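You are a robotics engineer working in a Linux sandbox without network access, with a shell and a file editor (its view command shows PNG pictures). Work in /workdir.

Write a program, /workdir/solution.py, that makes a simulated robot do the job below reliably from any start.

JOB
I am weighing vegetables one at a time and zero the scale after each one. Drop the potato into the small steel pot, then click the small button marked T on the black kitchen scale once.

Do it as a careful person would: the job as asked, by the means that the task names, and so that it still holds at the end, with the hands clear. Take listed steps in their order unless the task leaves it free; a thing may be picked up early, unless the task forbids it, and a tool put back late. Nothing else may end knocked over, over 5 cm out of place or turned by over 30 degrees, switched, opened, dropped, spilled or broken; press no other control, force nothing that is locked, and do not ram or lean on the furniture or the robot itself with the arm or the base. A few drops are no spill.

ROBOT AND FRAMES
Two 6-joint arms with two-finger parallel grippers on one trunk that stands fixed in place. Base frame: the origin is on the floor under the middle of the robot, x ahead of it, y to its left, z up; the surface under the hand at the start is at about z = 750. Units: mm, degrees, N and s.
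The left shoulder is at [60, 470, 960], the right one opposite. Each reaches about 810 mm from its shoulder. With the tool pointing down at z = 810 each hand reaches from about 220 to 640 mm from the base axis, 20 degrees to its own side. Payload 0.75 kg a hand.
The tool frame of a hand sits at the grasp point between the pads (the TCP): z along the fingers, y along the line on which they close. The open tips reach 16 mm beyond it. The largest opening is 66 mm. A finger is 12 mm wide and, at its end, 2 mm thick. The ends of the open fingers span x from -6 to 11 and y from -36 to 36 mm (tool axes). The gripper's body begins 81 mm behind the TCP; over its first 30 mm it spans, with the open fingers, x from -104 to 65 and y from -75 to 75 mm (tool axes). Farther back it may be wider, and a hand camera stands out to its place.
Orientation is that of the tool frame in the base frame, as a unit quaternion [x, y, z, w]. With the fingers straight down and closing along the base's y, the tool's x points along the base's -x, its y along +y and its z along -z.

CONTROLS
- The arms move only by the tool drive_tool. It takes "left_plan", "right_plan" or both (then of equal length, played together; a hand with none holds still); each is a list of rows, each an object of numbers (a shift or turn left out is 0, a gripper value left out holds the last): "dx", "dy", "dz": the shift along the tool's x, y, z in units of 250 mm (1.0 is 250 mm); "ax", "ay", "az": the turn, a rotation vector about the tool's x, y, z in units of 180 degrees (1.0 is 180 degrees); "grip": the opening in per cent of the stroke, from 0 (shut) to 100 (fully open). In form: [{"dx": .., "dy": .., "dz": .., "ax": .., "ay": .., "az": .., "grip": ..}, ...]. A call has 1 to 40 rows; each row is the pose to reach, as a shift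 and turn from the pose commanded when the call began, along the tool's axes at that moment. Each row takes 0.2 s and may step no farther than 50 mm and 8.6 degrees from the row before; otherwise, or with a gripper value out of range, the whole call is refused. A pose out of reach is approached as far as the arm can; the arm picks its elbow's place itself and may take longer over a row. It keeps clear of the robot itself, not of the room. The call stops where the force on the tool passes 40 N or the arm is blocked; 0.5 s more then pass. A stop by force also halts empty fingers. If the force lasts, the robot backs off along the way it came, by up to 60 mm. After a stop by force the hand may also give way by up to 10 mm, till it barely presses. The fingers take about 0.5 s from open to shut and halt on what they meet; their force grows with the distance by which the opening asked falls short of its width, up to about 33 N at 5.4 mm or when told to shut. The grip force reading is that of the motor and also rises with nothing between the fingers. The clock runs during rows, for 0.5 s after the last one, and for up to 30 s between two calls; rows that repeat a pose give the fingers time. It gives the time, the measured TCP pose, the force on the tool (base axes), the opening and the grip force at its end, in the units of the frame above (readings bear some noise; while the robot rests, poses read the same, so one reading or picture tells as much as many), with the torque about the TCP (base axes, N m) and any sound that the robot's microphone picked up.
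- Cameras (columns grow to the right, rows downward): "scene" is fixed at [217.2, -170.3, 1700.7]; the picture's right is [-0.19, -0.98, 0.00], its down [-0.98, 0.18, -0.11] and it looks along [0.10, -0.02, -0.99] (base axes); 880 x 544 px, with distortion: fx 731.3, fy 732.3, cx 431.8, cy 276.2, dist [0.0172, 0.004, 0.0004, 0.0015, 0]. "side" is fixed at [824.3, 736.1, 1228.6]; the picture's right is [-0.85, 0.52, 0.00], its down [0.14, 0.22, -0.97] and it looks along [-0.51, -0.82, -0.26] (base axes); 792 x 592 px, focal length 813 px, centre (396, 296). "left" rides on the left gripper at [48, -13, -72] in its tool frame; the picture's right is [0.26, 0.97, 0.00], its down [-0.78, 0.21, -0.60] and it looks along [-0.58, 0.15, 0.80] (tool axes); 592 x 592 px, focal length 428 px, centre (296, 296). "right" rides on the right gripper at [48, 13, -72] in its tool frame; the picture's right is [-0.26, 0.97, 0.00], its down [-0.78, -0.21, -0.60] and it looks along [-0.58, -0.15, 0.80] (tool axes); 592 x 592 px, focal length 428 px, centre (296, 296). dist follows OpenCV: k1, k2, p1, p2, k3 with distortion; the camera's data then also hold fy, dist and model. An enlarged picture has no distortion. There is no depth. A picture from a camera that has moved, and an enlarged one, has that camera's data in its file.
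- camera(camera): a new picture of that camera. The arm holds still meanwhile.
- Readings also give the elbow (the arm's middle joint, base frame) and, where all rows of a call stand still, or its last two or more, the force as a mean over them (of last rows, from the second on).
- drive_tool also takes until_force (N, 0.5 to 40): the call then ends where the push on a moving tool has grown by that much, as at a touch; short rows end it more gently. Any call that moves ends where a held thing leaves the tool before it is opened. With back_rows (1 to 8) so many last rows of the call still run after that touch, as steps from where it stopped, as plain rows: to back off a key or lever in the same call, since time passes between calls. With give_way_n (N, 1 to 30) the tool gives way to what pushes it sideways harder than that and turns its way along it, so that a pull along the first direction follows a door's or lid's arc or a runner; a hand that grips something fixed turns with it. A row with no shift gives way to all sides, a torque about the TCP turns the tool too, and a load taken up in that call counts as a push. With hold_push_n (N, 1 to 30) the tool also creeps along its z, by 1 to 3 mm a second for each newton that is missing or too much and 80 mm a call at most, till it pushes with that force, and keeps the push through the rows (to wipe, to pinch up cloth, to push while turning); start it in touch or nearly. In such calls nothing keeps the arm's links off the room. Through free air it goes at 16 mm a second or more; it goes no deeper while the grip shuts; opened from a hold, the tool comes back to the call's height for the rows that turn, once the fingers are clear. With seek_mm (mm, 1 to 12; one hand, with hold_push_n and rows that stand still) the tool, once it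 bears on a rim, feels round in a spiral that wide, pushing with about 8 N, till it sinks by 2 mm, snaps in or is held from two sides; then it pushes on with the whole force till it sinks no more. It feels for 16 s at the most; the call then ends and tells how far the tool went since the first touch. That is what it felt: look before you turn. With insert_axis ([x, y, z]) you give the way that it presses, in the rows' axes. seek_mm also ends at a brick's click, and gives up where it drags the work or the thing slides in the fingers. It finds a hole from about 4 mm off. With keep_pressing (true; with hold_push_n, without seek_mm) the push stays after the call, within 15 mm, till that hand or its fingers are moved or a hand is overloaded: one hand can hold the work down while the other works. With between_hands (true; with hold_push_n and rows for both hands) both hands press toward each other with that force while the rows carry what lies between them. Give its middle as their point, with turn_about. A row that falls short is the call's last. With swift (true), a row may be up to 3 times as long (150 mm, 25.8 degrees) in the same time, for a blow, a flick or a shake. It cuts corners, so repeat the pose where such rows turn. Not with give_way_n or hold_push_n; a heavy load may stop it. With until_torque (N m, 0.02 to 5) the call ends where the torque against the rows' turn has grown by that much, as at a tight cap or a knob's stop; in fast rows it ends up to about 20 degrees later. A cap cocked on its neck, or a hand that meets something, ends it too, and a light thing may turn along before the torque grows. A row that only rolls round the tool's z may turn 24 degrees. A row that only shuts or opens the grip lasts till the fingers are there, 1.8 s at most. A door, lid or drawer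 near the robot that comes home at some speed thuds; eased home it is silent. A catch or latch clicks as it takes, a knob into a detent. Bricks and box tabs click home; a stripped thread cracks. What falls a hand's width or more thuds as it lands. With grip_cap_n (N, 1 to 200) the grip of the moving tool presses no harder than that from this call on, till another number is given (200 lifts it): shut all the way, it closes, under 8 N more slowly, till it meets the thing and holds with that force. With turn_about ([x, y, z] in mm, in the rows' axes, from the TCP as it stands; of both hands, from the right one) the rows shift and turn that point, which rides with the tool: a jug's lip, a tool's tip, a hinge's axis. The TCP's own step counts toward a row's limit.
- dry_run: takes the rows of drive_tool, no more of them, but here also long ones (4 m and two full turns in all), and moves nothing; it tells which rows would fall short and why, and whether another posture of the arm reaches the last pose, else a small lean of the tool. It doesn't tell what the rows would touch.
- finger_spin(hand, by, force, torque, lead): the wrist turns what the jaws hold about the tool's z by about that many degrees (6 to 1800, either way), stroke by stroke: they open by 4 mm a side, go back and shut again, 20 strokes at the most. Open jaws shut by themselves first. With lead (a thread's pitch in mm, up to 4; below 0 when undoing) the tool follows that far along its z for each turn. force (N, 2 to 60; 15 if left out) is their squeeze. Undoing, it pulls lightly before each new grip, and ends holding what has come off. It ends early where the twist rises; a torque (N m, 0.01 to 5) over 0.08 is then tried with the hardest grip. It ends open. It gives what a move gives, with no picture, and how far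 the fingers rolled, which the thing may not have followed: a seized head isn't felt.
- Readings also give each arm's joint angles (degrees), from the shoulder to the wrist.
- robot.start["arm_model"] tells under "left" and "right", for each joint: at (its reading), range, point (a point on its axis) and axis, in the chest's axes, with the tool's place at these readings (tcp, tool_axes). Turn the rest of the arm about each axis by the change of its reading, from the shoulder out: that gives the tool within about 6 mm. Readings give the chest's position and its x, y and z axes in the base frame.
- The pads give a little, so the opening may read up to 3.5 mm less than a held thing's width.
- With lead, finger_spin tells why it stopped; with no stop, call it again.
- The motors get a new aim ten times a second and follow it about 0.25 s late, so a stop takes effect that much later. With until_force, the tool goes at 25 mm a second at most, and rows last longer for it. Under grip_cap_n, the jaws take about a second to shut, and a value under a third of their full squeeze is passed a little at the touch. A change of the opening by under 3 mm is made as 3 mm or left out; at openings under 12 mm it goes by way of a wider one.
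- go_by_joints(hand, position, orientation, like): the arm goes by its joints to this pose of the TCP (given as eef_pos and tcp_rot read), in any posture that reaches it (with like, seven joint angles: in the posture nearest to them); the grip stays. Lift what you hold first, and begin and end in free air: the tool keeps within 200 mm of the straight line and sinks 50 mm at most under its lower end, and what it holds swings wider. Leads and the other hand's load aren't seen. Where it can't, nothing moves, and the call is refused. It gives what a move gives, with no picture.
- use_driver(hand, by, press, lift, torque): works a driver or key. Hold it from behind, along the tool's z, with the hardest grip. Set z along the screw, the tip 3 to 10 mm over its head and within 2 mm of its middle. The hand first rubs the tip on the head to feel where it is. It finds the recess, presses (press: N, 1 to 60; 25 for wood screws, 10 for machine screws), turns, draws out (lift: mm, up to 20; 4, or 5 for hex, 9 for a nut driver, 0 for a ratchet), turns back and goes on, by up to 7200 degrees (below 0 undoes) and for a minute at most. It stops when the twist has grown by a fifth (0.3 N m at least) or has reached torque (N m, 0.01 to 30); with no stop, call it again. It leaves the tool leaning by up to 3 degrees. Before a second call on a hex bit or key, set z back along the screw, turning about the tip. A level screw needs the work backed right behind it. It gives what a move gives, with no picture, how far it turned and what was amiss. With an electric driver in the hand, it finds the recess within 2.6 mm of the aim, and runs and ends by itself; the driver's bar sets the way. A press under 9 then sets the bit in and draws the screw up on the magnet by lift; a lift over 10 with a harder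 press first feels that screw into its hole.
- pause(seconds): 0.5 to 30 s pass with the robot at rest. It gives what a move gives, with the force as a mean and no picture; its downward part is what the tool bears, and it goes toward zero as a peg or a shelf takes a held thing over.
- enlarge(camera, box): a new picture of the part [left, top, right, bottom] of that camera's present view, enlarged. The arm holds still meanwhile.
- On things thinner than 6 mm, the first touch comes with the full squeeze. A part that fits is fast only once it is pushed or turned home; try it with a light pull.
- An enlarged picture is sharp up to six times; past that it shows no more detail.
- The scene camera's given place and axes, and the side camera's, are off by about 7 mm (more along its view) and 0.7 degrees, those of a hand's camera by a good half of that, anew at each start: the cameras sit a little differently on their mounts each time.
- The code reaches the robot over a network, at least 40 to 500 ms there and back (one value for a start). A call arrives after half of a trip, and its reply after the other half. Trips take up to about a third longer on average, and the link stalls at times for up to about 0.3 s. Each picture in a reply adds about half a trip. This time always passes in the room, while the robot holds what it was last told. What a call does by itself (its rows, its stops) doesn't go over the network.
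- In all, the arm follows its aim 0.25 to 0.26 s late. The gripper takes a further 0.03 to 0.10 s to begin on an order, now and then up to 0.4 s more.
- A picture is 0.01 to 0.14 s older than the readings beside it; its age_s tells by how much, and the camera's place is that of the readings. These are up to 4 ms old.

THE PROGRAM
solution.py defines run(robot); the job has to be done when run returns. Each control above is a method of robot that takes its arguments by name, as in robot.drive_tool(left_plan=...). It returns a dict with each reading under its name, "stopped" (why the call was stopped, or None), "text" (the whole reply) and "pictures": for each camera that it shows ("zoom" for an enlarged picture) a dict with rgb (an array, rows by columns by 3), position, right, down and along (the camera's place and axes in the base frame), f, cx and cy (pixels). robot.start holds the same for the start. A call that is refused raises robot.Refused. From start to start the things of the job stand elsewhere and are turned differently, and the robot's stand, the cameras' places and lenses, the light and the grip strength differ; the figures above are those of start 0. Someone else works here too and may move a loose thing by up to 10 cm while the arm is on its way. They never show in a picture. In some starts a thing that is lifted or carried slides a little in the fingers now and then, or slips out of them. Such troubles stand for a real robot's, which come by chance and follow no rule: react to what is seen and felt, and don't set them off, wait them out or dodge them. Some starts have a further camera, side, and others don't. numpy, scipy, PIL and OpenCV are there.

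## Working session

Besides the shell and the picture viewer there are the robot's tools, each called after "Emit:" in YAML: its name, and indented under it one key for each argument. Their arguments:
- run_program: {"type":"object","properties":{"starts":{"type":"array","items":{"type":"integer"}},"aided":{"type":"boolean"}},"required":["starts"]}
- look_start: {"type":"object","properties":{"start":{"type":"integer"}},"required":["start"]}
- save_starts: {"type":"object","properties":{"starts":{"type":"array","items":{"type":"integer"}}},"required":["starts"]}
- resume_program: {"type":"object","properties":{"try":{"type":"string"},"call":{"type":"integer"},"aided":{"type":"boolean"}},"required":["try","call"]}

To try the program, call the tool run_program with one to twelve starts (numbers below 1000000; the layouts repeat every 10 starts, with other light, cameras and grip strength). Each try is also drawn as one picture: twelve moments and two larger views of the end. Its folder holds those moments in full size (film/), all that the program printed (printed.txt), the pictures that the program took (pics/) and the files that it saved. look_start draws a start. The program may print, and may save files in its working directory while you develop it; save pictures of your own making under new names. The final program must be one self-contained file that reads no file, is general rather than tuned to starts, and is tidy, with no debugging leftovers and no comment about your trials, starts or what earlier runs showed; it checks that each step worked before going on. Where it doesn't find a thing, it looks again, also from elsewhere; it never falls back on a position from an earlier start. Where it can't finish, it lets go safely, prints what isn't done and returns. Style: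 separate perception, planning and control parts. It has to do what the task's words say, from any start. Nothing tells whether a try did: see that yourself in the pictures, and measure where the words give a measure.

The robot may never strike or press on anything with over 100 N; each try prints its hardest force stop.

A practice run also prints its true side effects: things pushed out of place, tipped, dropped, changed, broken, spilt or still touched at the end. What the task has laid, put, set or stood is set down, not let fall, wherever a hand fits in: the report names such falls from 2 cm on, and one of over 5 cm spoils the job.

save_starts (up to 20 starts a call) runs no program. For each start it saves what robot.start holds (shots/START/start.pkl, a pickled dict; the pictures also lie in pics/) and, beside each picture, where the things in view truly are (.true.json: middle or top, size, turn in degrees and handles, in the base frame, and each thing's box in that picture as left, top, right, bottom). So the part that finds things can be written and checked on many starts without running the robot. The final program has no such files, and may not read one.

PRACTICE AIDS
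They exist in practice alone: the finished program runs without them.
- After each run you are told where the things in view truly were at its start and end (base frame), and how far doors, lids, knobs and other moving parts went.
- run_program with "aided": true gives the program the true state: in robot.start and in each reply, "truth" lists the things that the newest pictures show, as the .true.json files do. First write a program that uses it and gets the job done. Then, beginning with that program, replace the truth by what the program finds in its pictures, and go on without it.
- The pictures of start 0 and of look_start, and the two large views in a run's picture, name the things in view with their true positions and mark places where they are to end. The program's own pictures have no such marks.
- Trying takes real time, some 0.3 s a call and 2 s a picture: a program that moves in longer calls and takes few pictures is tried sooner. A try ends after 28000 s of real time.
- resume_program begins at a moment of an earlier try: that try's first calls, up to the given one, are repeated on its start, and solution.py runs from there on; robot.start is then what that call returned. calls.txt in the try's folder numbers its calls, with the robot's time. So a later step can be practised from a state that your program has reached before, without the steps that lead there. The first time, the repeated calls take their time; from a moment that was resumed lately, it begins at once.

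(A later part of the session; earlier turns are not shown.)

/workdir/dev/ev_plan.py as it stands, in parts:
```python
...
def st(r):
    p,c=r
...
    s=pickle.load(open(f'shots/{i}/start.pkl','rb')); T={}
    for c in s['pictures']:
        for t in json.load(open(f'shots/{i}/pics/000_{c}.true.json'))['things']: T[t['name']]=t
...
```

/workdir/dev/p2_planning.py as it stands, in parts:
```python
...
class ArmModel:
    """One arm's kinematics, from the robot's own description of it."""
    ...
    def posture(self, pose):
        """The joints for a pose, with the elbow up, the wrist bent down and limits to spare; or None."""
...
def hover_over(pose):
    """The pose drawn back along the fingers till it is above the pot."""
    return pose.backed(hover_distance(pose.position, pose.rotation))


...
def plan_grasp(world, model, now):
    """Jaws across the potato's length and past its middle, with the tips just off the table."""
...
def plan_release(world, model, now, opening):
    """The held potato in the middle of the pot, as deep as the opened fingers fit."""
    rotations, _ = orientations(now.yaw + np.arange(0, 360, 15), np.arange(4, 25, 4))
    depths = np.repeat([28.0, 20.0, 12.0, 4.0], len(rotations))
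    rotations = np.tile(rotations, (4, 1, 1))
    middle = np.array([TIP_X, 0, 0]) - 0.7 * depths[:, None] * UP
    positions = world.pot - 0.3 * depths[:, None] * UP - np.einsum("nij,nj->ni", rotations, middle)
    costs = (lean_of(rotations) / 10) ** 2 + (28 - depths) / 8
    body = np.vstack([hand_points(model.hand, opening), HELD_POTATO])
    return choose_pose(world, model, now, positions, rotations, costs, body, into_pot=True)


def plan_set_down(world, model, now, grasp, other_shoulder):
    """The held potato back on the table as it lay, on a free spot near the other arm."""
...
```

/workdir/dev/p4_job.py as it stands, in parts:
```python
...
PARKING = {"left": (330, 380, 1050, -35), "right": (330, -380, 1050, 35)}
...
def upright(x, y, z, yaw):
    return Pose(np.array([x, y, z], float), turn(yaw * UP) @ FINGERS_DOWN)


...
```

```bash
        if self.sighting is not None and found.potato and gap(self.sighting, found.potato.position) < 50:
            self.align(self.sighting - found.potato.position)
        self.sighting = None

    def track_pot(self, view):
        """Update the pot from a view if it shows there; tells whether it does."""
        pot = find_pot(view, self.world.pot, 130)
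        if pot is not None:
            self.world.pot = pot
        return pot is not None

    def check_pot_from_above(self):
        """Follow the pot with the scene camera, for when the hand's own camera can't."""
        view = self.scene_view()
        pot = find_pot(view, self.world.pot, 130)
        if pot is None and view.sees(self.world.pot + LIP_OUTLINE[:, :3]).mean() > 0.5:
            raise Setback("the pot is no longer where it was")
        if pot is not None and gap(pot, self.world.pot) > SAME_PLACE:
            self.world.pot = pot

    # ---- the potato ------------------------------------------------------------------

    def holds(self, arm):
        return self.grasp is not None and HELD_WIDTHS[0] < arm.opening < HELD_WIDTHS[1]

    def check_hold(self, arm):
        if not self.holds(arm):
            self.grasp = None
            raise Setback("the potato is not in the fingers")

    def pick_up(self, arm):
        def look(stage):
            expected = self.world.potato.position
            seen = find_potato(arm.look(), self.world.resting_z)
            if seen is None:
                raise Setback("the potato is not under the hand")
            if gap(seen.position, expected) > SAME_PLACE:
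                self.sighting = seen.position
                raise Setback("the potato is off its expected place")
            self.align(seen.position - expected)
            resting = self.world.resting_z(seen.position)
            height = np.clip(seen.position[2], resting - 3, resting + 4)
            self.world.potato = Pose(np.r_[seen.position[:2], height], seen.rotation)
            if stage == 1:
                self.check_pot_from_above()

        grasp = self.close_in(arm, lambda: plan_grasp(self.world, arm.model, arm.pose), look, (75, 34, 0))
        if np.linalg.norm(arm.pose.position - grasp.position) > 5:
            arm.move(grasp, GENTLE_ROW_SHIFT, tolerance=4.0)
        self.grasp = arm.pose
        arm.set_opening(0)
        if not self.holds(arm):
            arm.set_opening(FULL_OPENING)
            self.grasp = None
            raise Setback("the fingers missed the potato")
        self.withdraw(arm)
        self.check_hold(arm)

    def set_down(self, arm):
        """Put the held potato back on the table, within the right hand's reach."""
        goal, _ = plan_set_down(self.world, arm.model, arm.pose, self.grasp, self.arms["right"].model.shoulder)
        goal = goal or self.grasp
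        self.travel(arm, hover_over(goal))
        self.check_hold(arm)
        arm.move(goal.backed(20), GENTLE_ROW_SHIFT)
        arm.move(goal, GENTLE_ROW_SHIFT / 2, tolerance=5.0)
        arm.set_opening(FULL_OPENING)
        self.grasp = None
        self.withdraw(arm)

    def drop_in_pot(self, arm):
        def opening():
            return float(np.clip(arm.opening + 8, 56, FULL_OPENING))

        def look(_):
            self.check_hold(arm)
            before = self.world.pot
            if not self.track_pot(arm.look()):
                raise Setback("the pot is not under the hand")
            if gap(before, self.world.pot) < SAME_PLACE:
                seen, self.world.pot = self.world.pot, before
                self.align(seen - before)
                self.world.pot = seen

        goal = self.close_in(arm, lambda: plan_release(self.world, arm.model, arm.pose, opening()), look, (72,))
        arm.move(goal, GENTLE_ROW_SHIFT, tolerance=6.0)
        self.check_hold(arm)
        arm.set_opening(opening())
        self.grasp = None
        self.withdraw(arm)
        arm.set_opening(FULL_OPENING)
        view = arm.look()
        if not (self.track_pot(view) and shows_potato_in_pot(view, self.world.pot)):
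            raise Setback("the potato does not show in the pot")
        self.dropped = True

    def fetching_arm(self):
        """The right arm, which also reaches the pot, unless the left one has a far better grasp."""
        costs = {hand: plan_grasp(self.world, arm.model, arm.pose)[1] for hand, arm in self.arms.items()}
        if min(costs.values()) == np.inf:
            raise Setback("neither hand has room to grasp the potato")
        return self.arms["right" if costs["right"] < costs["left"] + 8 else "left"]

    def bring_potato(self):
        self.survey()
        if self.world.potato_in_pot:
            self.dropped = True
            return
        arm = next(filter(self.holds, self.arms.values()), None)
        if arm is None:
            arm = self.fetching_arm()
            self.pick_up(arm)
        if arm.hand == "left":
            self.set_down(arm)
        else:
            self.drop_in_pot(arm)

    # ---- the button ------------------------------------------------------------------

    def track_scale(self, view, span, yaw_span):
        """Update the scale from a view of its T button; tells whether the button shows."""
        scale = find_scale(view.without_hull(pot_hull(self.world.pot)), self.world.scale, span, yaw_span)
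        if scale is not None:
            self.world.scale = scale
        return scale is not None

    def read_display(self, arm):
        """Whether the display shows zero, read from over the button or from aside; None if unreadable."""
        for yaw in (None, 35, 85):
            if yaw is not None:
                self.travel(arm, upright(*self.world.scale.place([-110, -50, 190]), self.world.scale.yaw + yaw))
            view = arm.look()
            self.track_pot(view)
            if self.track_scale(view, 30, 6):
                zero = display_reads_zero(view.without_hull(pot_hull(self.world.pot)), self.world.scale)
                if zero is not None:
                    return zero
        return None

    def click_button(self):
        arm = self.arms["right"]

        def look(stage):
            view = arm.look()
            pot_shows = self.track_pot(view)
            if not self.track_scale(view, *((110, 24) if stage == 0 else (15, 3))):
                raise Setback("the T button is not under the hand")
            if stage < 2 and not pot_shows:
                self.check_pot_from_above()
            if stage == 0:
                arm.set_opening(0)

        goal = self.close_in(arm, lambda: plan_press(self.world, arm.model, arm.pose, PRESS_CLEARANCE), look, (62, 28))
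        arm.move(goal, GENTLE_ROW_SHIFT, tolerance=2.5)
        depth = arm.pose.position[2] - goal.position[2] + PRESS_CLEARANCE + PRESS_OVERTRAVELS[self.presses]
        self.presses += 1
        self.clicked = arm.tap(depth)
        self.withdraw(arm)
        arm.set_opening(FULL_OPENING)
        zero = self.read_display(arm)
        if self.clicked and zero is False:
            print("The T button clicked, but the display does not show zero.")
        self.clicked = self.clicked or zero is True
        if not self.clicked:
            raise Setback("the T button did not click")

    # ---- the whole -------------------------------------------------------------------

    def work(self):
        for _ in range(ATTEMPTS):
            try:
                if self.dropped:
                    self.survey()
                else:
                    self.bring_potato()
                if self.dropped:
                    self.click_button()
            except (Setback, self.robot.Refused) as setback:
                print(f"Looking again: {setback}.")
            if self.clicked or self.presses == len(PRESS_OVERTRAVELS):
                return

    def finish(self):
        """Set down what is still held and clear the hands away."""
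        for arm in self.arms.values():
            for step in (self.set_down, self.park) if self.holds(arm) else (self.park,):
                try:
                    step(arm)
                except (Setback, self.robot.Refused) as setback:
                    print(f"While clearing away: {setback}.")


def run(robot):
    job = Job(robot)
    job.work()
    job.finish()
    if not job.dropped:
        print("Not done: the potato is not in the pot, so the T button was left alone.")
    elif not job.clicked:
        print("Not done: the potato is in the pot, but the T button is not clicked.")
    else:
        print("Done: the potato is in the pot and the T button was clicked once.")
E
python - <<'E'
s=open('/workdir/dev/p1_perception.py').read()
def rep(a,b):
    global s
    assert s.count(a)==1,a
    s=s.replace(a,b)
rep("POTATO_HALF = np.array([36.0, 23.0, 23.0])","POTATO_HALF, POTATO_HEIGHT = np.array([36.0, 23.0, 23.0]), 44.0")
rep("POT_HEIGHT, POT_FLOOR = 80.0, 4.0","POT_HEIGHT = 80.0")
rep("FINGER_SPREAD, FINGER_FLARE, FINGER_LENGTH = 0.36, 0.43, 89.0","FINGER_SPREAD, FINGER_FLARE = 0.36, 0.43\nWRIST_BACK = 200.0")
rep('''def pot_hull(rim):''','''def hand_points(hand, opening, from_height=0):
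    """Points on the fingers, on the hand's body and along its camera's sight of the tips."""
    points = [finger_points(side, opening, np.arange(from_height, 90, 9.0)) for side in (-1, 1)]
    for low, high in HAND_BOXES:
        across = [np.linspace(low[k], high[k], (high[k] - low[k]) // 18 + 2) for k in (0, 1)]
        points.append(lattice(*across, (low[2], high[2])).reshape(-1, 3))
    points.append(np.linspace(CAMERA_PLACE[hand], [TIP_X, 0, TIP_Z], 9)[:-2])
    return np.vstack(points)


def pot_hull(rim):''')
rep('''LIP_OUTLINE = circle_outline''','''HELD_POTATO = np.vstack([circle((TIP_X, 0, 0), POTATO_HALF[0] + 4, 16), [TIP_X, 0, POTATO_HALF[0] + 4]])
LIP_OUTLINE = circle_outline''')
rep('''# ---- things to keep clear of''','''def shows_potato_in_pot(view, rim):
    """Whether a fair part of the pot's mouth has the potato's colour."""
    mouth = np.vstack([circle(rim, radius, int(radius)) for radius in np.arange(4, POT_MOUTH_RADIUS - 2, 4)])
    coloured = potato_colour(view, 0.16) & (view.redness > 0.05) & (view.clear > 0)
    return view.sample(coloured.astype(np.float32), mouth).mean() > 0.03


# ---- things to keep clear of''')
rep('''    """Level places covered by green things, such as the fruit tray."""''','''    """Level places covered by green things, such as the fruit tray, or None."""''')
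rep("        return np.zeros((0, 2))\n","        return None\n")
s+='''

def recognise(view, world, want_potato):
    """Add to a world the things that it lacks and a view shows."""
    pot = find_pot(view, np.r_[WORK_CENTRE, POT_RIM_Z], WORK_SPAN)
    if world.pot is None:
        world.pot = pot
    if world.scale is None:
        world.scale = find_scale_case(view if pot is None else view.without_hull(pot_hull(pot)))
    if world.mill is None:
        world.mill = find_mill(view)
    if world.trays is None:
        world.trays = find_trays(view)
    if want_potato and world.potato is None and not world.potato_in_pot:
        world.potato_in_pot = pot is not None and shows_potato_in_pot(view, pot)
        world.potato = None if world.potato_in_pot else find_potato(view, world.resting_z)
'''
rep('''def find_scale_cases(view):
    """The two poses, likelier first, of a grey or black case of the scale's size; or none."""''','''def find_scale_case(view):
    """The pose of a grey or black case of the scale's size, or None."""''')
rep('''            return sorted(ends, key=lambda end: -np.prod(support(view, controls, end)) - 0.1 * end.rotation[0, 0])
    return []''','''            return max(ends, key=lambda end: np.prod(support(view, controls, end)) + 0.1 * end.rotation[0, 0])
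    return None''')
open('/workdir/dev/p1_perception.py','w').write(s)
E
cat > dev/rec.py <<'E'


# ---- development recorder
import pickle as _pk, time as _tm, traceback as _tb
_run = run
class _Rec:
    def __init__(s, r):
        s.r = r; s.start = r.start; s.Refused = r.Refused; s.log = [("start", {}, r.start)]
    def __getattr__(s, n):
        def f(**kw):
            rep = getattr(s.r, n)(**kw)
            keep = {k: v for k, v in rep.items() if k != "text"}
            s.log.append((n, kw, keep))
            if n == "drive_tool":
                h = "left" if "left_plan" in kw else "right"
                print(f"  [{len(s.log)-1}] t={rep['time_s']} {h} rows={len(kw[h+'_plan'])} pos={rep[h+'_eef_pos']} F={rep[h+'_wrist_force']} open={rep[h+'_opening']} heard={rep.get('heard')} stop={rep['stopped']}")
            else:
                print(f"  [{len(s.log)-1}] {n} {kw}")
            return rep
        return f
def _wrap(name, show):
    g = globals()[name]
    def f(*a, **k):
        t = _tm.process_time(); r = g(*a, **k); print(f"    {name}: {show(r)} ({_tm.process_time()-t:.1f}s)"); return r
    globals()[name] = f
def _sp(p):
    if p is None: return None
    if isinstance(p, Pose): return f"{np.round(p.position,1)} yaw {p.yaw:.1f}"
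    return np.round(p, 1)
def _st(r):
    p, c = r
    return None if p is None else f"{np.round(p.position,1)} yaw {(p.yaw+360)%360-180:.0f} lean {lean_of(p.rotation):.0f} roll {np.degrees(np.arcsin(p.rotation[2,1])):.0f} cost {c:.1f}"
for _n in ("find_pot", "find_scale", "find_scale_case", "find_potato", "find_mill"): _wrap(_n, _sp)
for _n in ("plan_grasp", "plan_release", "plan_press", "plan_set_down"): _wrap(_n, _st)
for _n in ("shows_potato_in_pot", "display_reads_zero"): _wrap(_n, str)
_wrap("find_camera_shift", lambda r: (np.round(r[0], 1), round(r[1], 2)))
_wrap("plan_route", len)
_mv = Arm.move
def _move(s, goal, *a, **k):
    _mv(s, goal, *a, **k); print("    err", np.round(s.pose.position - goal.position, 1), np.round(turn_between(goal.rotation, s.pose.rotation), 1))
Arm.move = _move
def run(robot):
    r = _Rec(robot)
    try: _run(r)
    except Exception: _tb.print_exc(); raise
    finally: _pk.dump(r.log, open("rec.pkl", "wb"))
E
cat > dev/build.sh <<'E'
#!/bin/bash
cd /workdir
cat dev/p1_perception.py dev/p2_planning.py dev/p3_control.py dev/p4_job.py > dev/prog.py
cp dev/prog.py solution.py
[ "$1" = dev ] && cat dev/rec.py >> solution.py
python -c "import sys; sys.path.insert(0,'/workdir'); sys.dont_write_bytecode=True; import solution" && wc -l solution.py
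E
chmod +x dev/build.sh; dev/build.sh dev
cat > dev/ev_plan.py <<'E'
import sys,json,pickle,time; sys.path.insert(0,'dev')
from prog import *
np.set_printoptions(precision=1,suppress=True,linewidth=200)
def st(r):
    p,c=r
    return None if p is None else f"{np.round(p.position,1)} yaw {(p.yaw+360)%360-180:.0f} lean {lean_of(p.rotation):.0f} roll {np.degrees(np.arcsin(p.rotation[2,1])):.0f} cost {c:.1f}"
def world(i):
    s=pickle.load(open(f'shots/{i}/start.pkl','rb')); T={}
    for c in s['pictures']:
        for t in json.load(open(f'shots/{i}/pics/000_{c}.true.json'))['things']: T[t['name']]=t
    sc=np.r_[T['kitchen scale']['centre'][:2],768.]
    return s,World(Pose(np.array(T['potato']['centre']),turn((T['potato']['yaw']+17)*UP)),False,sc+[18,0,80],Pose(sc,np.eye(3)),sc[:2]+[210,-40],find_trays(View(s['pictures']['scene'])))
if __name__=='__main__':
  for i in range(10):
    s,w=world(i); M={h:ArmModel(s,h) for h in PARKING}
    for h in M:
        t=time.time(); r=plan_grasp(w,M[h],upright(*PARKING[h])); print(i,h,'grasp',st(r),'%.1fs'%(time.time()-t), None if r[0] is None else M[h].posture(r[0]))
    now=r[0] or upright(*PARKING['right'])
    t=time.time(); r=plan_release(w,M['right'],now,56); print('   release',st(r),'%.1fs'%(time.time()-t),M['right'].posture(r[0]))
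    t=time.time(); r=plan_press(w,M['right'],r[0],12); print('   press',st(r),'%.1fs'%(time.time()-t),M['right'].posture(r[0]))
  for h,p in LOOKOUTS: print(h,p,M[h].posture(upright(*p)))
E
python dev/ev_plan.py
```

```text
1373 solution.py
0 left grasp [407.  -19.6 773.3] yaw 45 lean 20 roll -5 cost 4.6 0.0s [48.5 60.5 48.  20.8 66.4 87.1]
0 right grasp [405.  -20.8 780. ] yaw 20 lean 20 roll -12 cost 5.9 0.1s [ 59.3  53.4  60.9 -22.   63.6  50. ]
   release [ 441.1 -157.8  828. ] yaw 35 lean 0 roll 0 cost 2.4 0.2s [39.3 36.5 80.9  0.  62.7  3.8]
   press [ 337.2 -213.2  799.4] yaw 28 lean 5 roll -1 cost 0.7 0.0s [ 43.9  20.4 117.4  -3.3  37.8  18.4]
1 left grasp [281.5  44.4 774. ] yaw 22 lean 0 roll 0 cost 1.1 0.0s [62.5 40.  86.5  0.1 53.6 84.4]
1 right grasp [281.2  45.  774. ] yaw 32 lean 0 roll 0 cost 0.6 0.0s [66.8 55.3 55.8  0.  68.9 34.7]
   release [ 391.2 -108.   820. ] yaw 32 lean 0 roll 0 cost 1.9 0.3s [47.5 36.9 81.9  0.  61.3 15.5]
   press [ 287.2 -163.2  799.4] yaw 28 lean 5 roll -1 cost 0.5 0.1s [ 55.   21.1 116.1  -4.5  38.8  30.5]
2 left grasp [467.8  37.7 774.6] yaw -75 lean 10 roll 3 cost 1.3 0.0s [ 45.8  55.6  55.7   2.8  59.1 -30.6]
2 right grasp None 0.0s None
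   release [ 391.1 -107.8  828. ] yaw 35 lean 0 roll 0 cost 1.4 0.1s [47.6 36.2 81.4  0.  62.4 12.5]
   press [ 287.2 -163.2  799.4] yaw 28 lean 5 roll -1 cost 0.7 0.0s [ 55.   21.1 116.   -4.5  38.9  30.4]
3 left grasp [381.1  36.  773.7] yaw 41 lean 15 roll -5 cost 2.5 0.1s [48.3 47.8 72.5 17.2 56.2 80.5]
3 right grasp [379.5  36.  776.6] yaw 53 lean 10 roll -8 cost 9.7 0.1s [60.6 61.1 44.2 -9.3 70.  11. ]
   release [ 390.3 -107.   828. ] yaw 53 lean 0 roll 0 cost 1.9 0.2s [47.7 36.2 81.5 -0.  62.4 -5.2]
   press [ 287.2 -163.2  799.4] yaw 28 lean 5 roll -1 cost 1.2 0.1s [ 55.   21.1 116.1  -4.5  38.8  30.5]
4 left grasp [371.1  88.8 774. ] yaw -56 lean 0 roll -0 cost 1.0 0.0s [50.8 41.9 82.5 -0.  55.6 -5.3]
4 right grasp [368.   87.9 782.6] yaw -49 lean 20 roll 18 cost 9.3 0.1s [ 65.5  63.8  39.3 -15.8  63.4 118.1]
   release [439.7 -63.4 828. ] yaw -64 lean 0 roll -0 cost 2.4 0.4s [ 47.   49.7  55.8   0.   74.4 110.4]
   press [ 337.2 -113.2  799.4] yaw 28 lean 5 roll -1 cost 1.6 0.1s [53.4 30.7 98.4 -3.7 46.9 27.9]
5 left grasp [562.3  -1.8 773. ] yaw 177 lean 40 roll 8 cost 8.4 0.0s [  48.3   63.8   48.3  -31.6   35.6 -118.1]
5 right grasp None 0.0s None
   release [ 491.1 -157.8  828. ] yaw 35 lean 0 roll 0 cost 1.4 0.1s [35.9 44.2 66.4 -0.  69.4  0.9]
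   press [ 387.2 -213.2  799.4] yaw 28 lean 5 roll -1 cost 0.7 0.0s [ 38.9  25.4 108.2  -2.4  41.7  12.7]
6 left grasp [341.9  38.3 774. ] yaw -76 lean 0 roll -0 cost 1.1 0.0s [ 56.9  45.9  74.5  -0.   59.6 -19.2]
6 right grasp [340.1  45.5 774.3] yaw 104 lean 5 roll -0 cost 1.2 0.0s [ 60.4  58.8  49.    3.4  68.5 -44.8]
   release [ 437.1 -106.3  828. ] yaw 104 lean 0 roll 0 cost 1.5 0.1s [ 44.   42.4  69.9  -0.   67.7 -60.1]
   press [ 337.2 -163.2  799.4] yaw 28 lean 5 roll -1 cost 1.5 0.0s [ 49.1  25.2 108.6  -3.6  41.9  23.8]
7 left grasp [491.3  57.7 774.2] yaw 25 lean 5 roll -4 cost 1.3 0.0s [44.4 61.1 44.3 -2.2 70.1 70.1]
7 right grasp [484.2  56.6 782.6] yaw 55 lean 35 roll -16 cost 16.6 0.0s [ 57.   64.   43.9 -28.3  46.7  22.3]
   release [ 440.2 -106.9  828. ] yaw 55 lean 0 roll 0 cost 2.4 0.4s [ 43.7  42.8  69.1  -0.   68.1 -11.2]
   press [ 337.2 -163.2  799.4] yaw 28 lean 5 roll -1 cost 1.2 0.1s [ 49.1  25.2 108.6  -3.6  41.9  23.7]
8 left grasp [435.7 -19.1 775.6] yaw 47 lean 15 roll -8 cost 4.6 0.0s [48.7 62.4 42.6 12.8 66.  92.5]
8 right grasp [433.9 -20.7 780.3] yaw 23 lean 20 roll -13 cost 10.2 0.2s [ 56.7  57.1  53.4 -21.3  66.3  44. ]
   release [ 441.  -157.7  828. ] yaw 38 lean 0 roll 0 cost 2.4 0.4s [39.3 36.5 80.8  0.  62.7  1.7]
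   press [ 337.2 -213.2  799.4] yaw 28 lean 5 roll -1 cost 0.8 0.1s [ 43.8  20.4 117.4  -3.3  37.8  18.4]
9 left grasp [300.9  34.5 774. ] yaw -41 lean 0 roll -0 cost 0.7 0.0s [61.  42.9 80.7  0.  56.5 20. ]
9 right grasp [300.4  34.  774. ] yaw -51 lean 0 roll -0 cost 1.3 0.0s [ 64.5  54.9  56.7   0.   68.4 115.4]
   release [ 439.5 -113.5  828. ] yaw -66 lean 0 roll -0 cost 2.3 0.4s [ 43.2  41.8  71.    0.1  67.2 109.2]
   press [ 337.2 -163.2  799.4] yaw 28 lean 5 roll -1 cost 1.6 0.0s [ 49.1  25.2 108.6  -3.6  41.9  23.7]
right (330, -380, 1050, 35) [ 18.4 -14.  107.1  -0.   87.  -16.6]
left (330, 380, 1050, -35) [ 18.4 -14.  107.   -0.   87.  -16.6]
right (280, -130, 1070, 10) [57.1  9.  76.6  0.  94.4 47.1]
left (300, 120, 1050, -20) [55.5 12.8 75.2  0.  92.  35.5]
right (450, -300, 1030, 100) [ 23.6  13.   78.7  -0.   88.3 -76.5]
left (480, 220, 1030, -110) [ 30.8  27.3  56.9  -0.   95.8 -79.3]
right (300, -200, 1070, -50) [48.4  0.4 87.7  0.  91.9 98.3]
```

```bash
cd /workdir && sed -i 's/np.arange(0, 360, 15), np.arange(4, 25, 4))/np.arange(0, 360, 15), np.arange(4, 41, 4))/' dev/p2_planning.py && dev/build.sh dev && python - <<'E'
import sys; sys.path.insert(0,'dev')
from ev_plan import *
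for i in range(10):
    s,w=world(i); M={h:ArmModel(s,h) for h in PARKING}
    g=plan_grasp(w,M['left'],upright(*PARKING['left']))[0]
    t=time.time(); r=plan_release(w,M['left'],g,56); print(i,'release',st(r),'%.1fs'%(time.time()-t),r[0] and M['left'].posture(r[0]))
    t=time.time(); r=plan_set_down(w,M['left'],hover_over(g),g,M['right'].shoulder); print('   set',st(r),'%.1fs'%(time.time()-t),r[0] and M['left'].posture(r[0]))
E
```

```text
1373 solution.py
0 release None 0.0s None
   set [270.  -10.  774.3] yaw 45 lean 20 roll -5 cost 21.6 0.0s [59.9 42.4 84.4 24.6 45.7 89.9]
1 release [ 387.8 -107.7  842.7] yaw 96 lean 24 roll -1 cost 10.3 0.1s [ 57.8  60.2  36.   10.1  61.7 151.4]
   set [290.  50. 775.] yaw 22 lean 0 roll 0 cost 24.7 0.0s [61.3 39.7 86.7  0.1 53.6 83.2]
2 release [ 387.3 -107.8  842.7] yaw 105 lean 24 roll 2 cost 11.0 0.1s [ 57.8  60.1  36.1  10.1  61.7 159.7]
   set [310.   50.  775.6] yaw -75 lean 10 roll 3 cost 25.0 0.0s [ 59.2  36.3  94.1   0.2  39.7 -16.2]
3 release [ 387.5 -107.7  842.7] yaw 101 lean 24 roll 0 cost 10.1 0.1s [ 57.8  60.2  36.   10.   61.7 155.6]
   set [270.   50.  774.7] yaw 41 lean 15 roll -5 cost 24.4 0.0s [57.9 35.3 97.2 20.  42.1 84.9]
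4 release [439.6 -64.2 845.4] yaw -72 lean 20 roll 4 cost 8.3 0.1s [ 54.   59.5  35.8   2.3  64.9 -18.4]
   set [290.  95. 775.] yaw -56 lean 0 roll 0 cost 26.3 0.0s [58.5 34.  98.  -0.  48.1  2.4]
5 release None 0.0s None
   set [270. -40. 774.] yaw 87 lean 40 roll 8 cost 22.6 0.0s [56.9 43.6 90.7 61.5 35.8 91.1]
6 release [ 440.3 -114.1  846.8] yaw -62 lean 36 roll 1 cost 19.6 0.2s [56.3 58.  43.6  3.2 42.6 -6.6]
   set [290.  35. 775.] yaw -76 lean 0 roll 0 cost 24.3 0.0s [ 62.2  41.8  82.5  -0.   55.7 -13.9]
7 release [ 438.5 -108.   842.6] yaw 93 lean 32 roll -12 cost 21.2 0.2s [ 56.2  59.7  39.6   2.7  48.8 152. ]
   set [290.   35.  775.2] yaw 25 lean 5 roll -4 cost 24.3 0.0s [63.5 39.8 86.6 -4.4 50.  91.3]
8 release None 0.0s None
   set [290.  -10.  776.6] yaw 47 lean 15 roll -8 cost 22.6 0.0s [ 60.9  42.2  82.9  13.7  44.  100. ]
9 release [ 437.9 -108.1  842.5] yaw 105 lean 32 roll -7 cost 19.4 0.2s [ 56.3  59.6  39.8   2.7  48.7 162.1]
   set [290.  35. 775.] yaw -41 lean 0 roll 0 cost 24.3 0.0s [62.1 41.8 82.5  0.  55.7 21.1]
```

```bash
cd /workdir && sed -i 's/np.arange(0, 360, 15), np.arange(4, 41, 4))/np.arange(0, 360, 15), np.arange(4, 25, 4))/' dev/p2_planning.py && dev/build.sh dev
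```

```text
1373 solution.py
```

Emit:
run_program:
  starts: [21,20,25]

```text
start 21: the program ran to its end; ended at 81 s after 47 calls; force stops 0; side effects: none; picture: runs/006_start21/film.png
truly, at the start (base frame, mm): potato middle [278.0, 43.0, 772.0], turned 5.0 degrees; small steel pot middle [388.0, -110.0, 808.0], turned -90.0 degrees; kitchen scale tare button middle [284.0, -165.0, 769.0], slid to -0.0 (shut 0.0, open 2.0); spice mill crank middle [516.0, -150.0, 909.0], turned to 0.0 degrees (shut 0.0, open 360.0); steel plate middle [480.0, -390.0, 762.0], turned 102.0 degrees; steel bowl middle [530.0, -440.0, 773.0], turned 157.0 degrees; kitchen scale middle [370.0, -110.0, 759.0], turned -90.0 degrees; box spice mill middle [580.0, -150.0, 816.0], turned 180.0 degrees; spice mill drawer middle [580.0, -128.0, 774.0], slid to 0.0 (shut 0.0, open 70.0); jar lid middle [740.0, -210.0, 811.0], turned -99.0 degrees
truly, at the end (base frame, mm): potato middle [385.0, -107.0, 794.0], turned 27.0 degrees; small steel pot middle [388.0, -110.0, 808.0], turned -90.0 degrees; kitchen scale tare button middle [284.0, -165.0, 769.0], slid to -0.0 (shut 0.0, open 2.0); spice mill crank middle [516.0, -150.0, 909.0], turned to 0.0 degrees (shut 0.0, open 360.0); steel plate middle [480.0, -390.0, 762.0], turned 102.0 degrees; steel bowl middle [530.0, -440.0, 773.0], turned 157.0 degrees; kitchen scale middle [370.0, -110.0, 759.0], turned -90.0 degrees; box spice mill middle [580.0, -150.0, 816.0], turned 180.0 degrees
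truly, parts that move: kitchen scale tare button slides from 0 (shut) to 2 (open) mm: -0 at the start, -0 to -0 on the way, -0 at the end; spice mill crank turns from 0 (shut) to 360 (open) degrees: 0 at the start, 0 to 0 on the way, 0 at the end; spice mill drawer slides from 0 (shut) to 70 (open) mm: 0 at the start, 0 to 0 on the way, 0 at the end
right rows=4 pos=[255.0, -194.0, 921.2] F=[8.1, 12.3, -0.9] open=0.8 heard=None stop=None
    err [0.1 0.7 1.2] [-0.  -0.1 -0.6]
  [32] camera {'camera': 'right'}
    find_pot: None (0.2s)
    find_scale: [ 369.5 -126.9  763.1] yaw -5.2 (0.3s)
  [33] camera {'camera': 'scene'}
    find_pot: [ 383.6 -115.8  846.5] (0.1s)
    plan_press: [ 282.1 -172.2  794.5] yaw 29 lean 5 roll 1 cost 0.7 (0.1s)
    plan_route: 1 (0.0s)
  [34] t=59.6 right rows=4 pos=[274.2, -180.4, 919.2] F=[-8.9, -11.0, -2.3] open=0.8 heard=None stop=None
    err [ 0.5 -1.1 -0.8] [0.3 0.1 0.3]
  [35] camera {'camera': 'right'}
    find_pot: None (0.2s)
    find_scale: [ 367.9 -123.6  764.6] yaw -4.7 (0.3s)
  [36] camera {'camera': 'scene'}
    find_pot: [ 383.9 -116.4  846.2] (0.1s)
    plan_press: [ 281.  -169.8  796. ] yaw 28 lean 5 roll 1 cost 0.1 (0.0s)
  [37] t=63.7 right rows=8 pos=[275.2, -173.9, 857.4] F=[1.7, 1.2, 6.3] open=0.8 heard=None stop=None
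    err [-1.6 -0.6 -0.3] [-0.1  0.1  0.2]
  [38] camera {'camera': 'right'}
    find_pot: None (0.1s)
    find_scale: [ 372.  -125.2  766.2] yaw -5.0 (0.1s)
  [39] camera {'camera': 'scene'}
    find_pot: [ 383.6 -115.8  846.4] (0.1s)
    plan_press: [ 284.9 -171.7  797.9] yaw 28 lean 10 roll 5 cost 0.5 (0.0s)
  [40] t=66.9 right rows=5 pos=[282.3, -174.5, 826.3] F=[2.1, 2.8, 7.1] open=0.8 heard=None stop=None
    err [-0.2  1.4  0.9] [-0.2  0.1 -0.2]
  [41] camera {'camera': 'right'}
    find_pot: None (0.1s)
    find_scale: [ 374.5 -124.4  765.9] yaw -5.3 (0.1s)
    plan_press: [ 286.8 -170.   797.7] yaw 29 lean 10 roll 2 cost 0.6 (0.1s)
  [42] t=69.3 right rows=4 pos=[288.9, -169.1, 797.5] F=[-5.8, -9.3, 5.0] open=0.8 heard=None stop=None
    err [ 2.1  0.9 -0.2] [ 0.1 -0.  -0.1]
  [43] t=72.1 right rows=10 pos=[288.3, -170.4, 804.2] F=[-0.3, -1.6, -9.2] open=0.8 heard=click stop=None
  [44] t=74.8 right rows=9 pos=[272.4, -182.6, 920.4] F=[0.3, -0.6, -9.7] open=0.8 heard=None stop=None
    err [-0.   0.4  0.4] [ 0.1 -0.2 -0. ]
  [45] t=76.6 right rows=3 pos=[272.3, -181.9, 922.0] F=[1.2, 1.4, -7.7] open=66.0 heard=None stop=None
  [46] camera {'camera': 'right'}
    find_pot: [ 373.6 -130.6  845.5] (0.2s)
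    find_scale: [ 366.4 -124.4  768. ] yaw -4.6 (0.2s)
    display_reads_zero: True (0.0s)
    plan_route: 1 (0.0s)
  [47] t=80.4 right rows=11 pos=[329.3, -381.9, 1050.0] F=[-6.9, -1.2, -8.5] open=66.0 heard=None stop=None
    err [-0.7 -1.9  0. ] [ 0.7  0.5 -0.3]
Done: the potato is in the pot and the T button was clicked once.

start 20: the program ran to its end; ended at 174 s after 122 calls; force stops 0; side effects: none; picture: runs/006_start20/film.png
truly, at the start (base frame, mm): potato middle [404.0, -23.0, 772.0], turned -170.0 degrees; small steel pot middle [438.0, -160.0, 808.0], turned -90.0 degrees; kitchen scale tare button middle [334.0, -215.0, 769.0], slid to -0.0 (shut 0.0, open 2.0); spice mill crank middle [566.0, -200.0, 909.0], turned to 0.0 degrees (shut 0.0, open 360.0); kitchen scale middle [420.0, -160.0, 759.0], turned -90.0 degrees
truly, at the end (base frame, mm): potato middle [433.0, -133.0, 795.0], turned 29.0 degrees; small steel pot middle [438.0, -160.0, 808.0], turned -90.0 degrees; kitchen scale tare button middle [334.0, -215.0, 769.0], slid to -0.0 (shut 0.0, open 2.0); spice mill crank middle [566.0, -200.0, 909.0], turned to 0.0 degrees (shut 0.0, open 360.0); steel plate middle [530.0, -440.0, 762.0], turned 102.0 degrees; kitchen scale middle [420.0, -160.0, 759.0], turned -90.0 degrees; steel bowl middle [580.0, -490.0, 773.0], turned 157.0 degrees; box spice mill middle [630.0, -200.0, 816.0], turned 180.0 degrees
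truly, parts that move: kitchen scale tare button slides from 0 (shut) to 2 (open) mm: -0 at the start, -0 to -0 on the way, -0 at the end; spice mill crank turns from 0 (shut) to 360 (open) degrees: 0 at the start, 0 to 0 on the way, 0 at the end; spice mill drawer slides from 0 (shut) to 70 (open) mm: 0 at the start, 0 to 0 on the way, 0 at the end
    find_scale: [ 417.7 -171.5  761.7] yaw -4.8 (0.3s)
  [107] camera {'camera': 'scene'}
    find_pot: [ 429.9 -156.7  854.8] (0.1s)
    plan_press: [ 330.4 -217.1  793.1] yaw 31 lean 5 roll -1 cost 1.0 (0.0s)
    plan_route: 1 (0.0s)
  [108] t=156.0 right rows=8 pos=[319.4, -220.7, 919.8] F=[-11.5, -8.4, -1.6] open=0.0 heard=None stop=None
    err [-0.5  0.2 -0.2] [0.  0.2 0.4]
  [109] camera {'camera': 'right'}
    find_pot: None (0.2s)
    find_scale: [ 419.6 -167.2  766. ] yaw -5.4 (0.3s)
  [110] camera {'camera': 'scene'}
    find_pot: [ 429.8 -156.7  855.5] (0.2s)
    plan_press: [ 331.5 -212.   797.8] yaw 30 lean 10 roll -2 cost 0.5 (0.1s)
  [111] t=159.3 right rows=8 pos=[320.4, -217.6, 858.3] F=[2.8, 1.7, 7.3] open=0.0 heard=None stop=None
    err [-1.  -2.  -0.6] [-0.1  0.3  0. ]
  [112] camera {'camera': 'right'}
    find_pot: None (0.1s)
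    find_scale: [ 421.1 -170.7  766.8] yaw -6.0 (0.2s)
  [113] camera {'camera': 'scene'}
    find_pot: [ 429.8 -156.7  855.7] (0.2s)
    plan_press: [ 332.4 -214.4  798.6] yaw 31 lean 10 roll -2 cost 0.3 (0.1s)
  [114] t=161.7 right rows=5 pos=[326.2, -216.6, 824.0] F=[-2.0, -0.8, 5.6] open=0.0 heard=None stop=None
    err [-1.6 -0.6 -2.2] [-0.3  0.3 -0.2]
  [115] camera {'camera': 'right'}
    find_pot: None (0.0s)
    find_scale: [ 422.  -171.   766.7] yaw -5.7 (0.2s)
    plan_press: [ 333.5 -215.1  798.5] yaw 32 lean 10 roll -2 cost 0.3 (0.0s)
  [116] t=163.4 right rows=4 pos=[336.9, -211.1, 802.6] F=[-6.9, -6.9, 5.1] open=0.0 heard=None stop=None
  [117] t=164.6 right rows=3 pos=[332.9, -215.9, 796.4] F=[2.9, 2.6, 6.8] open=0.0 heard=None stop=None
    err [-0.6 -0.8 -2.1] [0.  0.  0.2]
  [118] t=167.2 right rows=10 pos=[334.4, -216.1, 803.8] F=[2.3, 2.8, -10.3] open=0.0 heard=click stop=None
  [119] t=169.5 right rows=9 pos=[314.5, -225.4, 920.5] F=[0.9, -0.4, -10.3] open=0.0 heard=None stop=None
    err [-0.7 -1.9  0.5] [-0.3 -0.2 -0.2]
  [120] t=171.1 right rows=3 pos=[313.8, -224.0, 921.7] F=[0.0, 0.0, -9.2] open=66.1 heard=None stop=None
  [121] camera {'camera': 'right'}
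    find_camera_shift: (array([0.4, 2.5, 6. ]), 0.7) (0.2s)
    find_pot: [ 415.8 -173.   853.9] (0.2s)
    find_scale: [ 418.4 -167.4  767.9] yaw -5.2 (0.2s)
    display_reads_zero: True (0.0s)
    plan_route: 1 (0.0s)
  [122] t=174.3 right rows=10 pos=[329.3, -381.4, 1050.3] F=[1.3, 1.9, -8.4] open=66.1 heard=None stop=None
    err [-0.7 -1.4  0.3] [ 0.8 -0.2 -0.2]
Done: the potato is in the pot and the T button was clicked once.

start 25: the program ran to its end; ended at 36 s after 32 calls; force stops 0; side effects: none; picture: runs/006_start25/film.png
truly, at the start (base frame, mm): potato middle [568.0, -3.0, 772.0], turned 173.0 degrees; small steel pot middle [488.0, -160.0, 808.0], turned -90.0 degrees; kitchen scale tare button middle [384.0, -215.0, 769.0], slid to -0.0 (shut 0.0, open 2.0); spice mill crank middle [616.0, -200.0, 909.0], turned to 0.0 degrees (shut 0.0, open 360.0); kitchen scale middle [470.0, -160.0, 759.0], turned -90.0 degrees; steel plate middle [580.0, -440.0, 762.0], turned 102.0 degrees; box spice mill middle [680.0, -200.0, 816.0], turned 180.0 degrees; steel bowl middle [630.0, -490.0, 773.0], turned 157.0 degrees; spice mill drawer middle [680.0, -178.0, 774.0], slid to 0.0 (shut 0.0, open 70.0)
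truly, at the end (base frame, mm): potato middle [568.0, -3.0, 772.0], turned 173.0 degrees; small steel pot middle [488.0, -160.0, 808.0], turned -90.0 degrees; kitchen scale tare button middle [384.0, -215.0, 769.0], slid to -0.0 (shut 0.0, open 2.0); spice mill crank middle [616.0, -200.0, 909.0], turned to 0.0 degrees (shut 0.0, open 360.0); kitchen scale middle [470.0, -160.0, 759.0], turned -90.0 degrees; steel plate middle [580.0, -440.0, 762.0], turned 102.0 degrees; steel bowl middle [630.0, -490.0, 773.0], turned 157.0 degrees
truly, parts that move: kitchen scale tare button slides from 0 (shut) to 2 (open) mm: -0 at the start, -0 to -0 on the way, -0 at the end; spice mill crank turns from 0 (shut) to 360 (open) degrees: 0 at the start, 0 to 0 on the way, 0 at the end; spice mill drawer slides from 0 (shut) to 70 (open) mm: 0 at the start, 0 to 0 on the way, 0 at the end
ght'}
    find_camera_shift: (array([ 2.9,  4.4, -4.5]), 0.73) (0.1s)
    find_pot: [ 479.7 -150.8  851. ] (0.2s)
    find_mill: [ 678.3 -179. ] (0.0s)
    plan_grasp: None (0.0s)
    plan_grasp: None (0.0s)
Looking again: neither hand has room to grasp the potato.
  [24] camera {'camera': 'scene'}
    find_pot: [ 496.7 -167.3  848.3] (0.2s)
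    find_scale_case: [ 481.2 -167.5  767.2] yaw -1.1 (0.5s)
    find_mill: None (0.0s)
    shows_potato_in_pot: False (0.0s)
    find_potato: [579.  -12.9 771.8] yaw 5.8 (0.0s)
    plan_route: 1 (0.0s)
  [25] t=29.3 right rows=3 pos=[330.5, -380.2, 1049.1] F=[-10.7, -4.4, -7.1] open=65.9 heard=None stop=None
    err [ 0.5 -0.2 -0.9] [-0.2  0.3  0. ]
  [26] camera {'camera': 'right'}
    find_camera_shift: (array([ 3.3,  4.5, -4.5]), 0.72) (0.1s)
    find_pot: [ 479.6 -150.7  851.1] (0.2s)
    find_mill: [ 682.1 -176.6] (0.0s)
    plan_grasp: None (0.0s)
    plan_grasp: None (0.0s)
Looking again: neither hand has room to grasp the potato.
  [27] camera {'camera': 'scene'}
    find_pot: [ 496.7 -167.4  848.3] (0.2s)
    find_scale_case: [ 481.3 -168.5  767. ] yaw -0.3 (0.5s)
    find_mill: None (0.0s)
    shows_potato_in_pot: False (0.0s)
    find_potato: [579.2 -12.7 771.8] yaw 5.8 (0.0s)
    plan_route: 1 (0.0s)
  [28] t=32.3 right rows=3 pos=[330.0, -379.4, 1052.1] F=[13.4, 5.8, 6.4] open=65.9 heard=None stop=None
    err [0.  0.6 2.1] [ 0.2 -0.3  0.3]
  [29] camera {'camera': 'right'}
    find_camera_shift: (array([ 3. ,  4.5, -4.7]), 0.75) (0.1s)
    find_pot: [ 479.8 -150.8  851.1] (0.2s)
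    find_mill: [ 678.4 -179.9] (0.0s)
    plan_grasp: None (0.0s)
    plan_grasp: None (0.0s)
Looking again: neither hand has room to grasp the potato.
  [30] camera {'camera': 'scene'}
    find_pot: [ 496.7 -167.3  848.3] (0.2s)
    find_scale_case: [ 481.1 -167.5  767.4] yaw -1.2 (0.5s)
    find_mill: None (0.0s)
    shows_potato_in_pot: False (0.0s)
    find_potato: [579.3 -12.8 771.8] yaw 5.9 (0.0s)
    plan_route: 1 (0.0s)
  [31] t=35.4 right rows=3 pos=[330.1, -380.7, 1050.1] F=[1.8, 1.8, 7.3] open=65.9 heard=None stop=None
    err [ 0.1 -0.7  0.1] [-0.1 -0.4  0. ]
  [32] camera {'camera': 'right'}
    find_camera_shift: (array([ 3.3,  4.3, -4.7]), 0.72) (0.1s)
    find_pot: [ 480.1 -150.4  850.7] (0.2s)
    find_mill: [ 680.4 -178.5] (0.0s)
    plan_grasp: None (0.0s)
    plan_grasp: None (0.0s)
Looking again: neither hand has room to grasp the potato.
Not done: the potato is not in the pot, so the T button was left alone.
```

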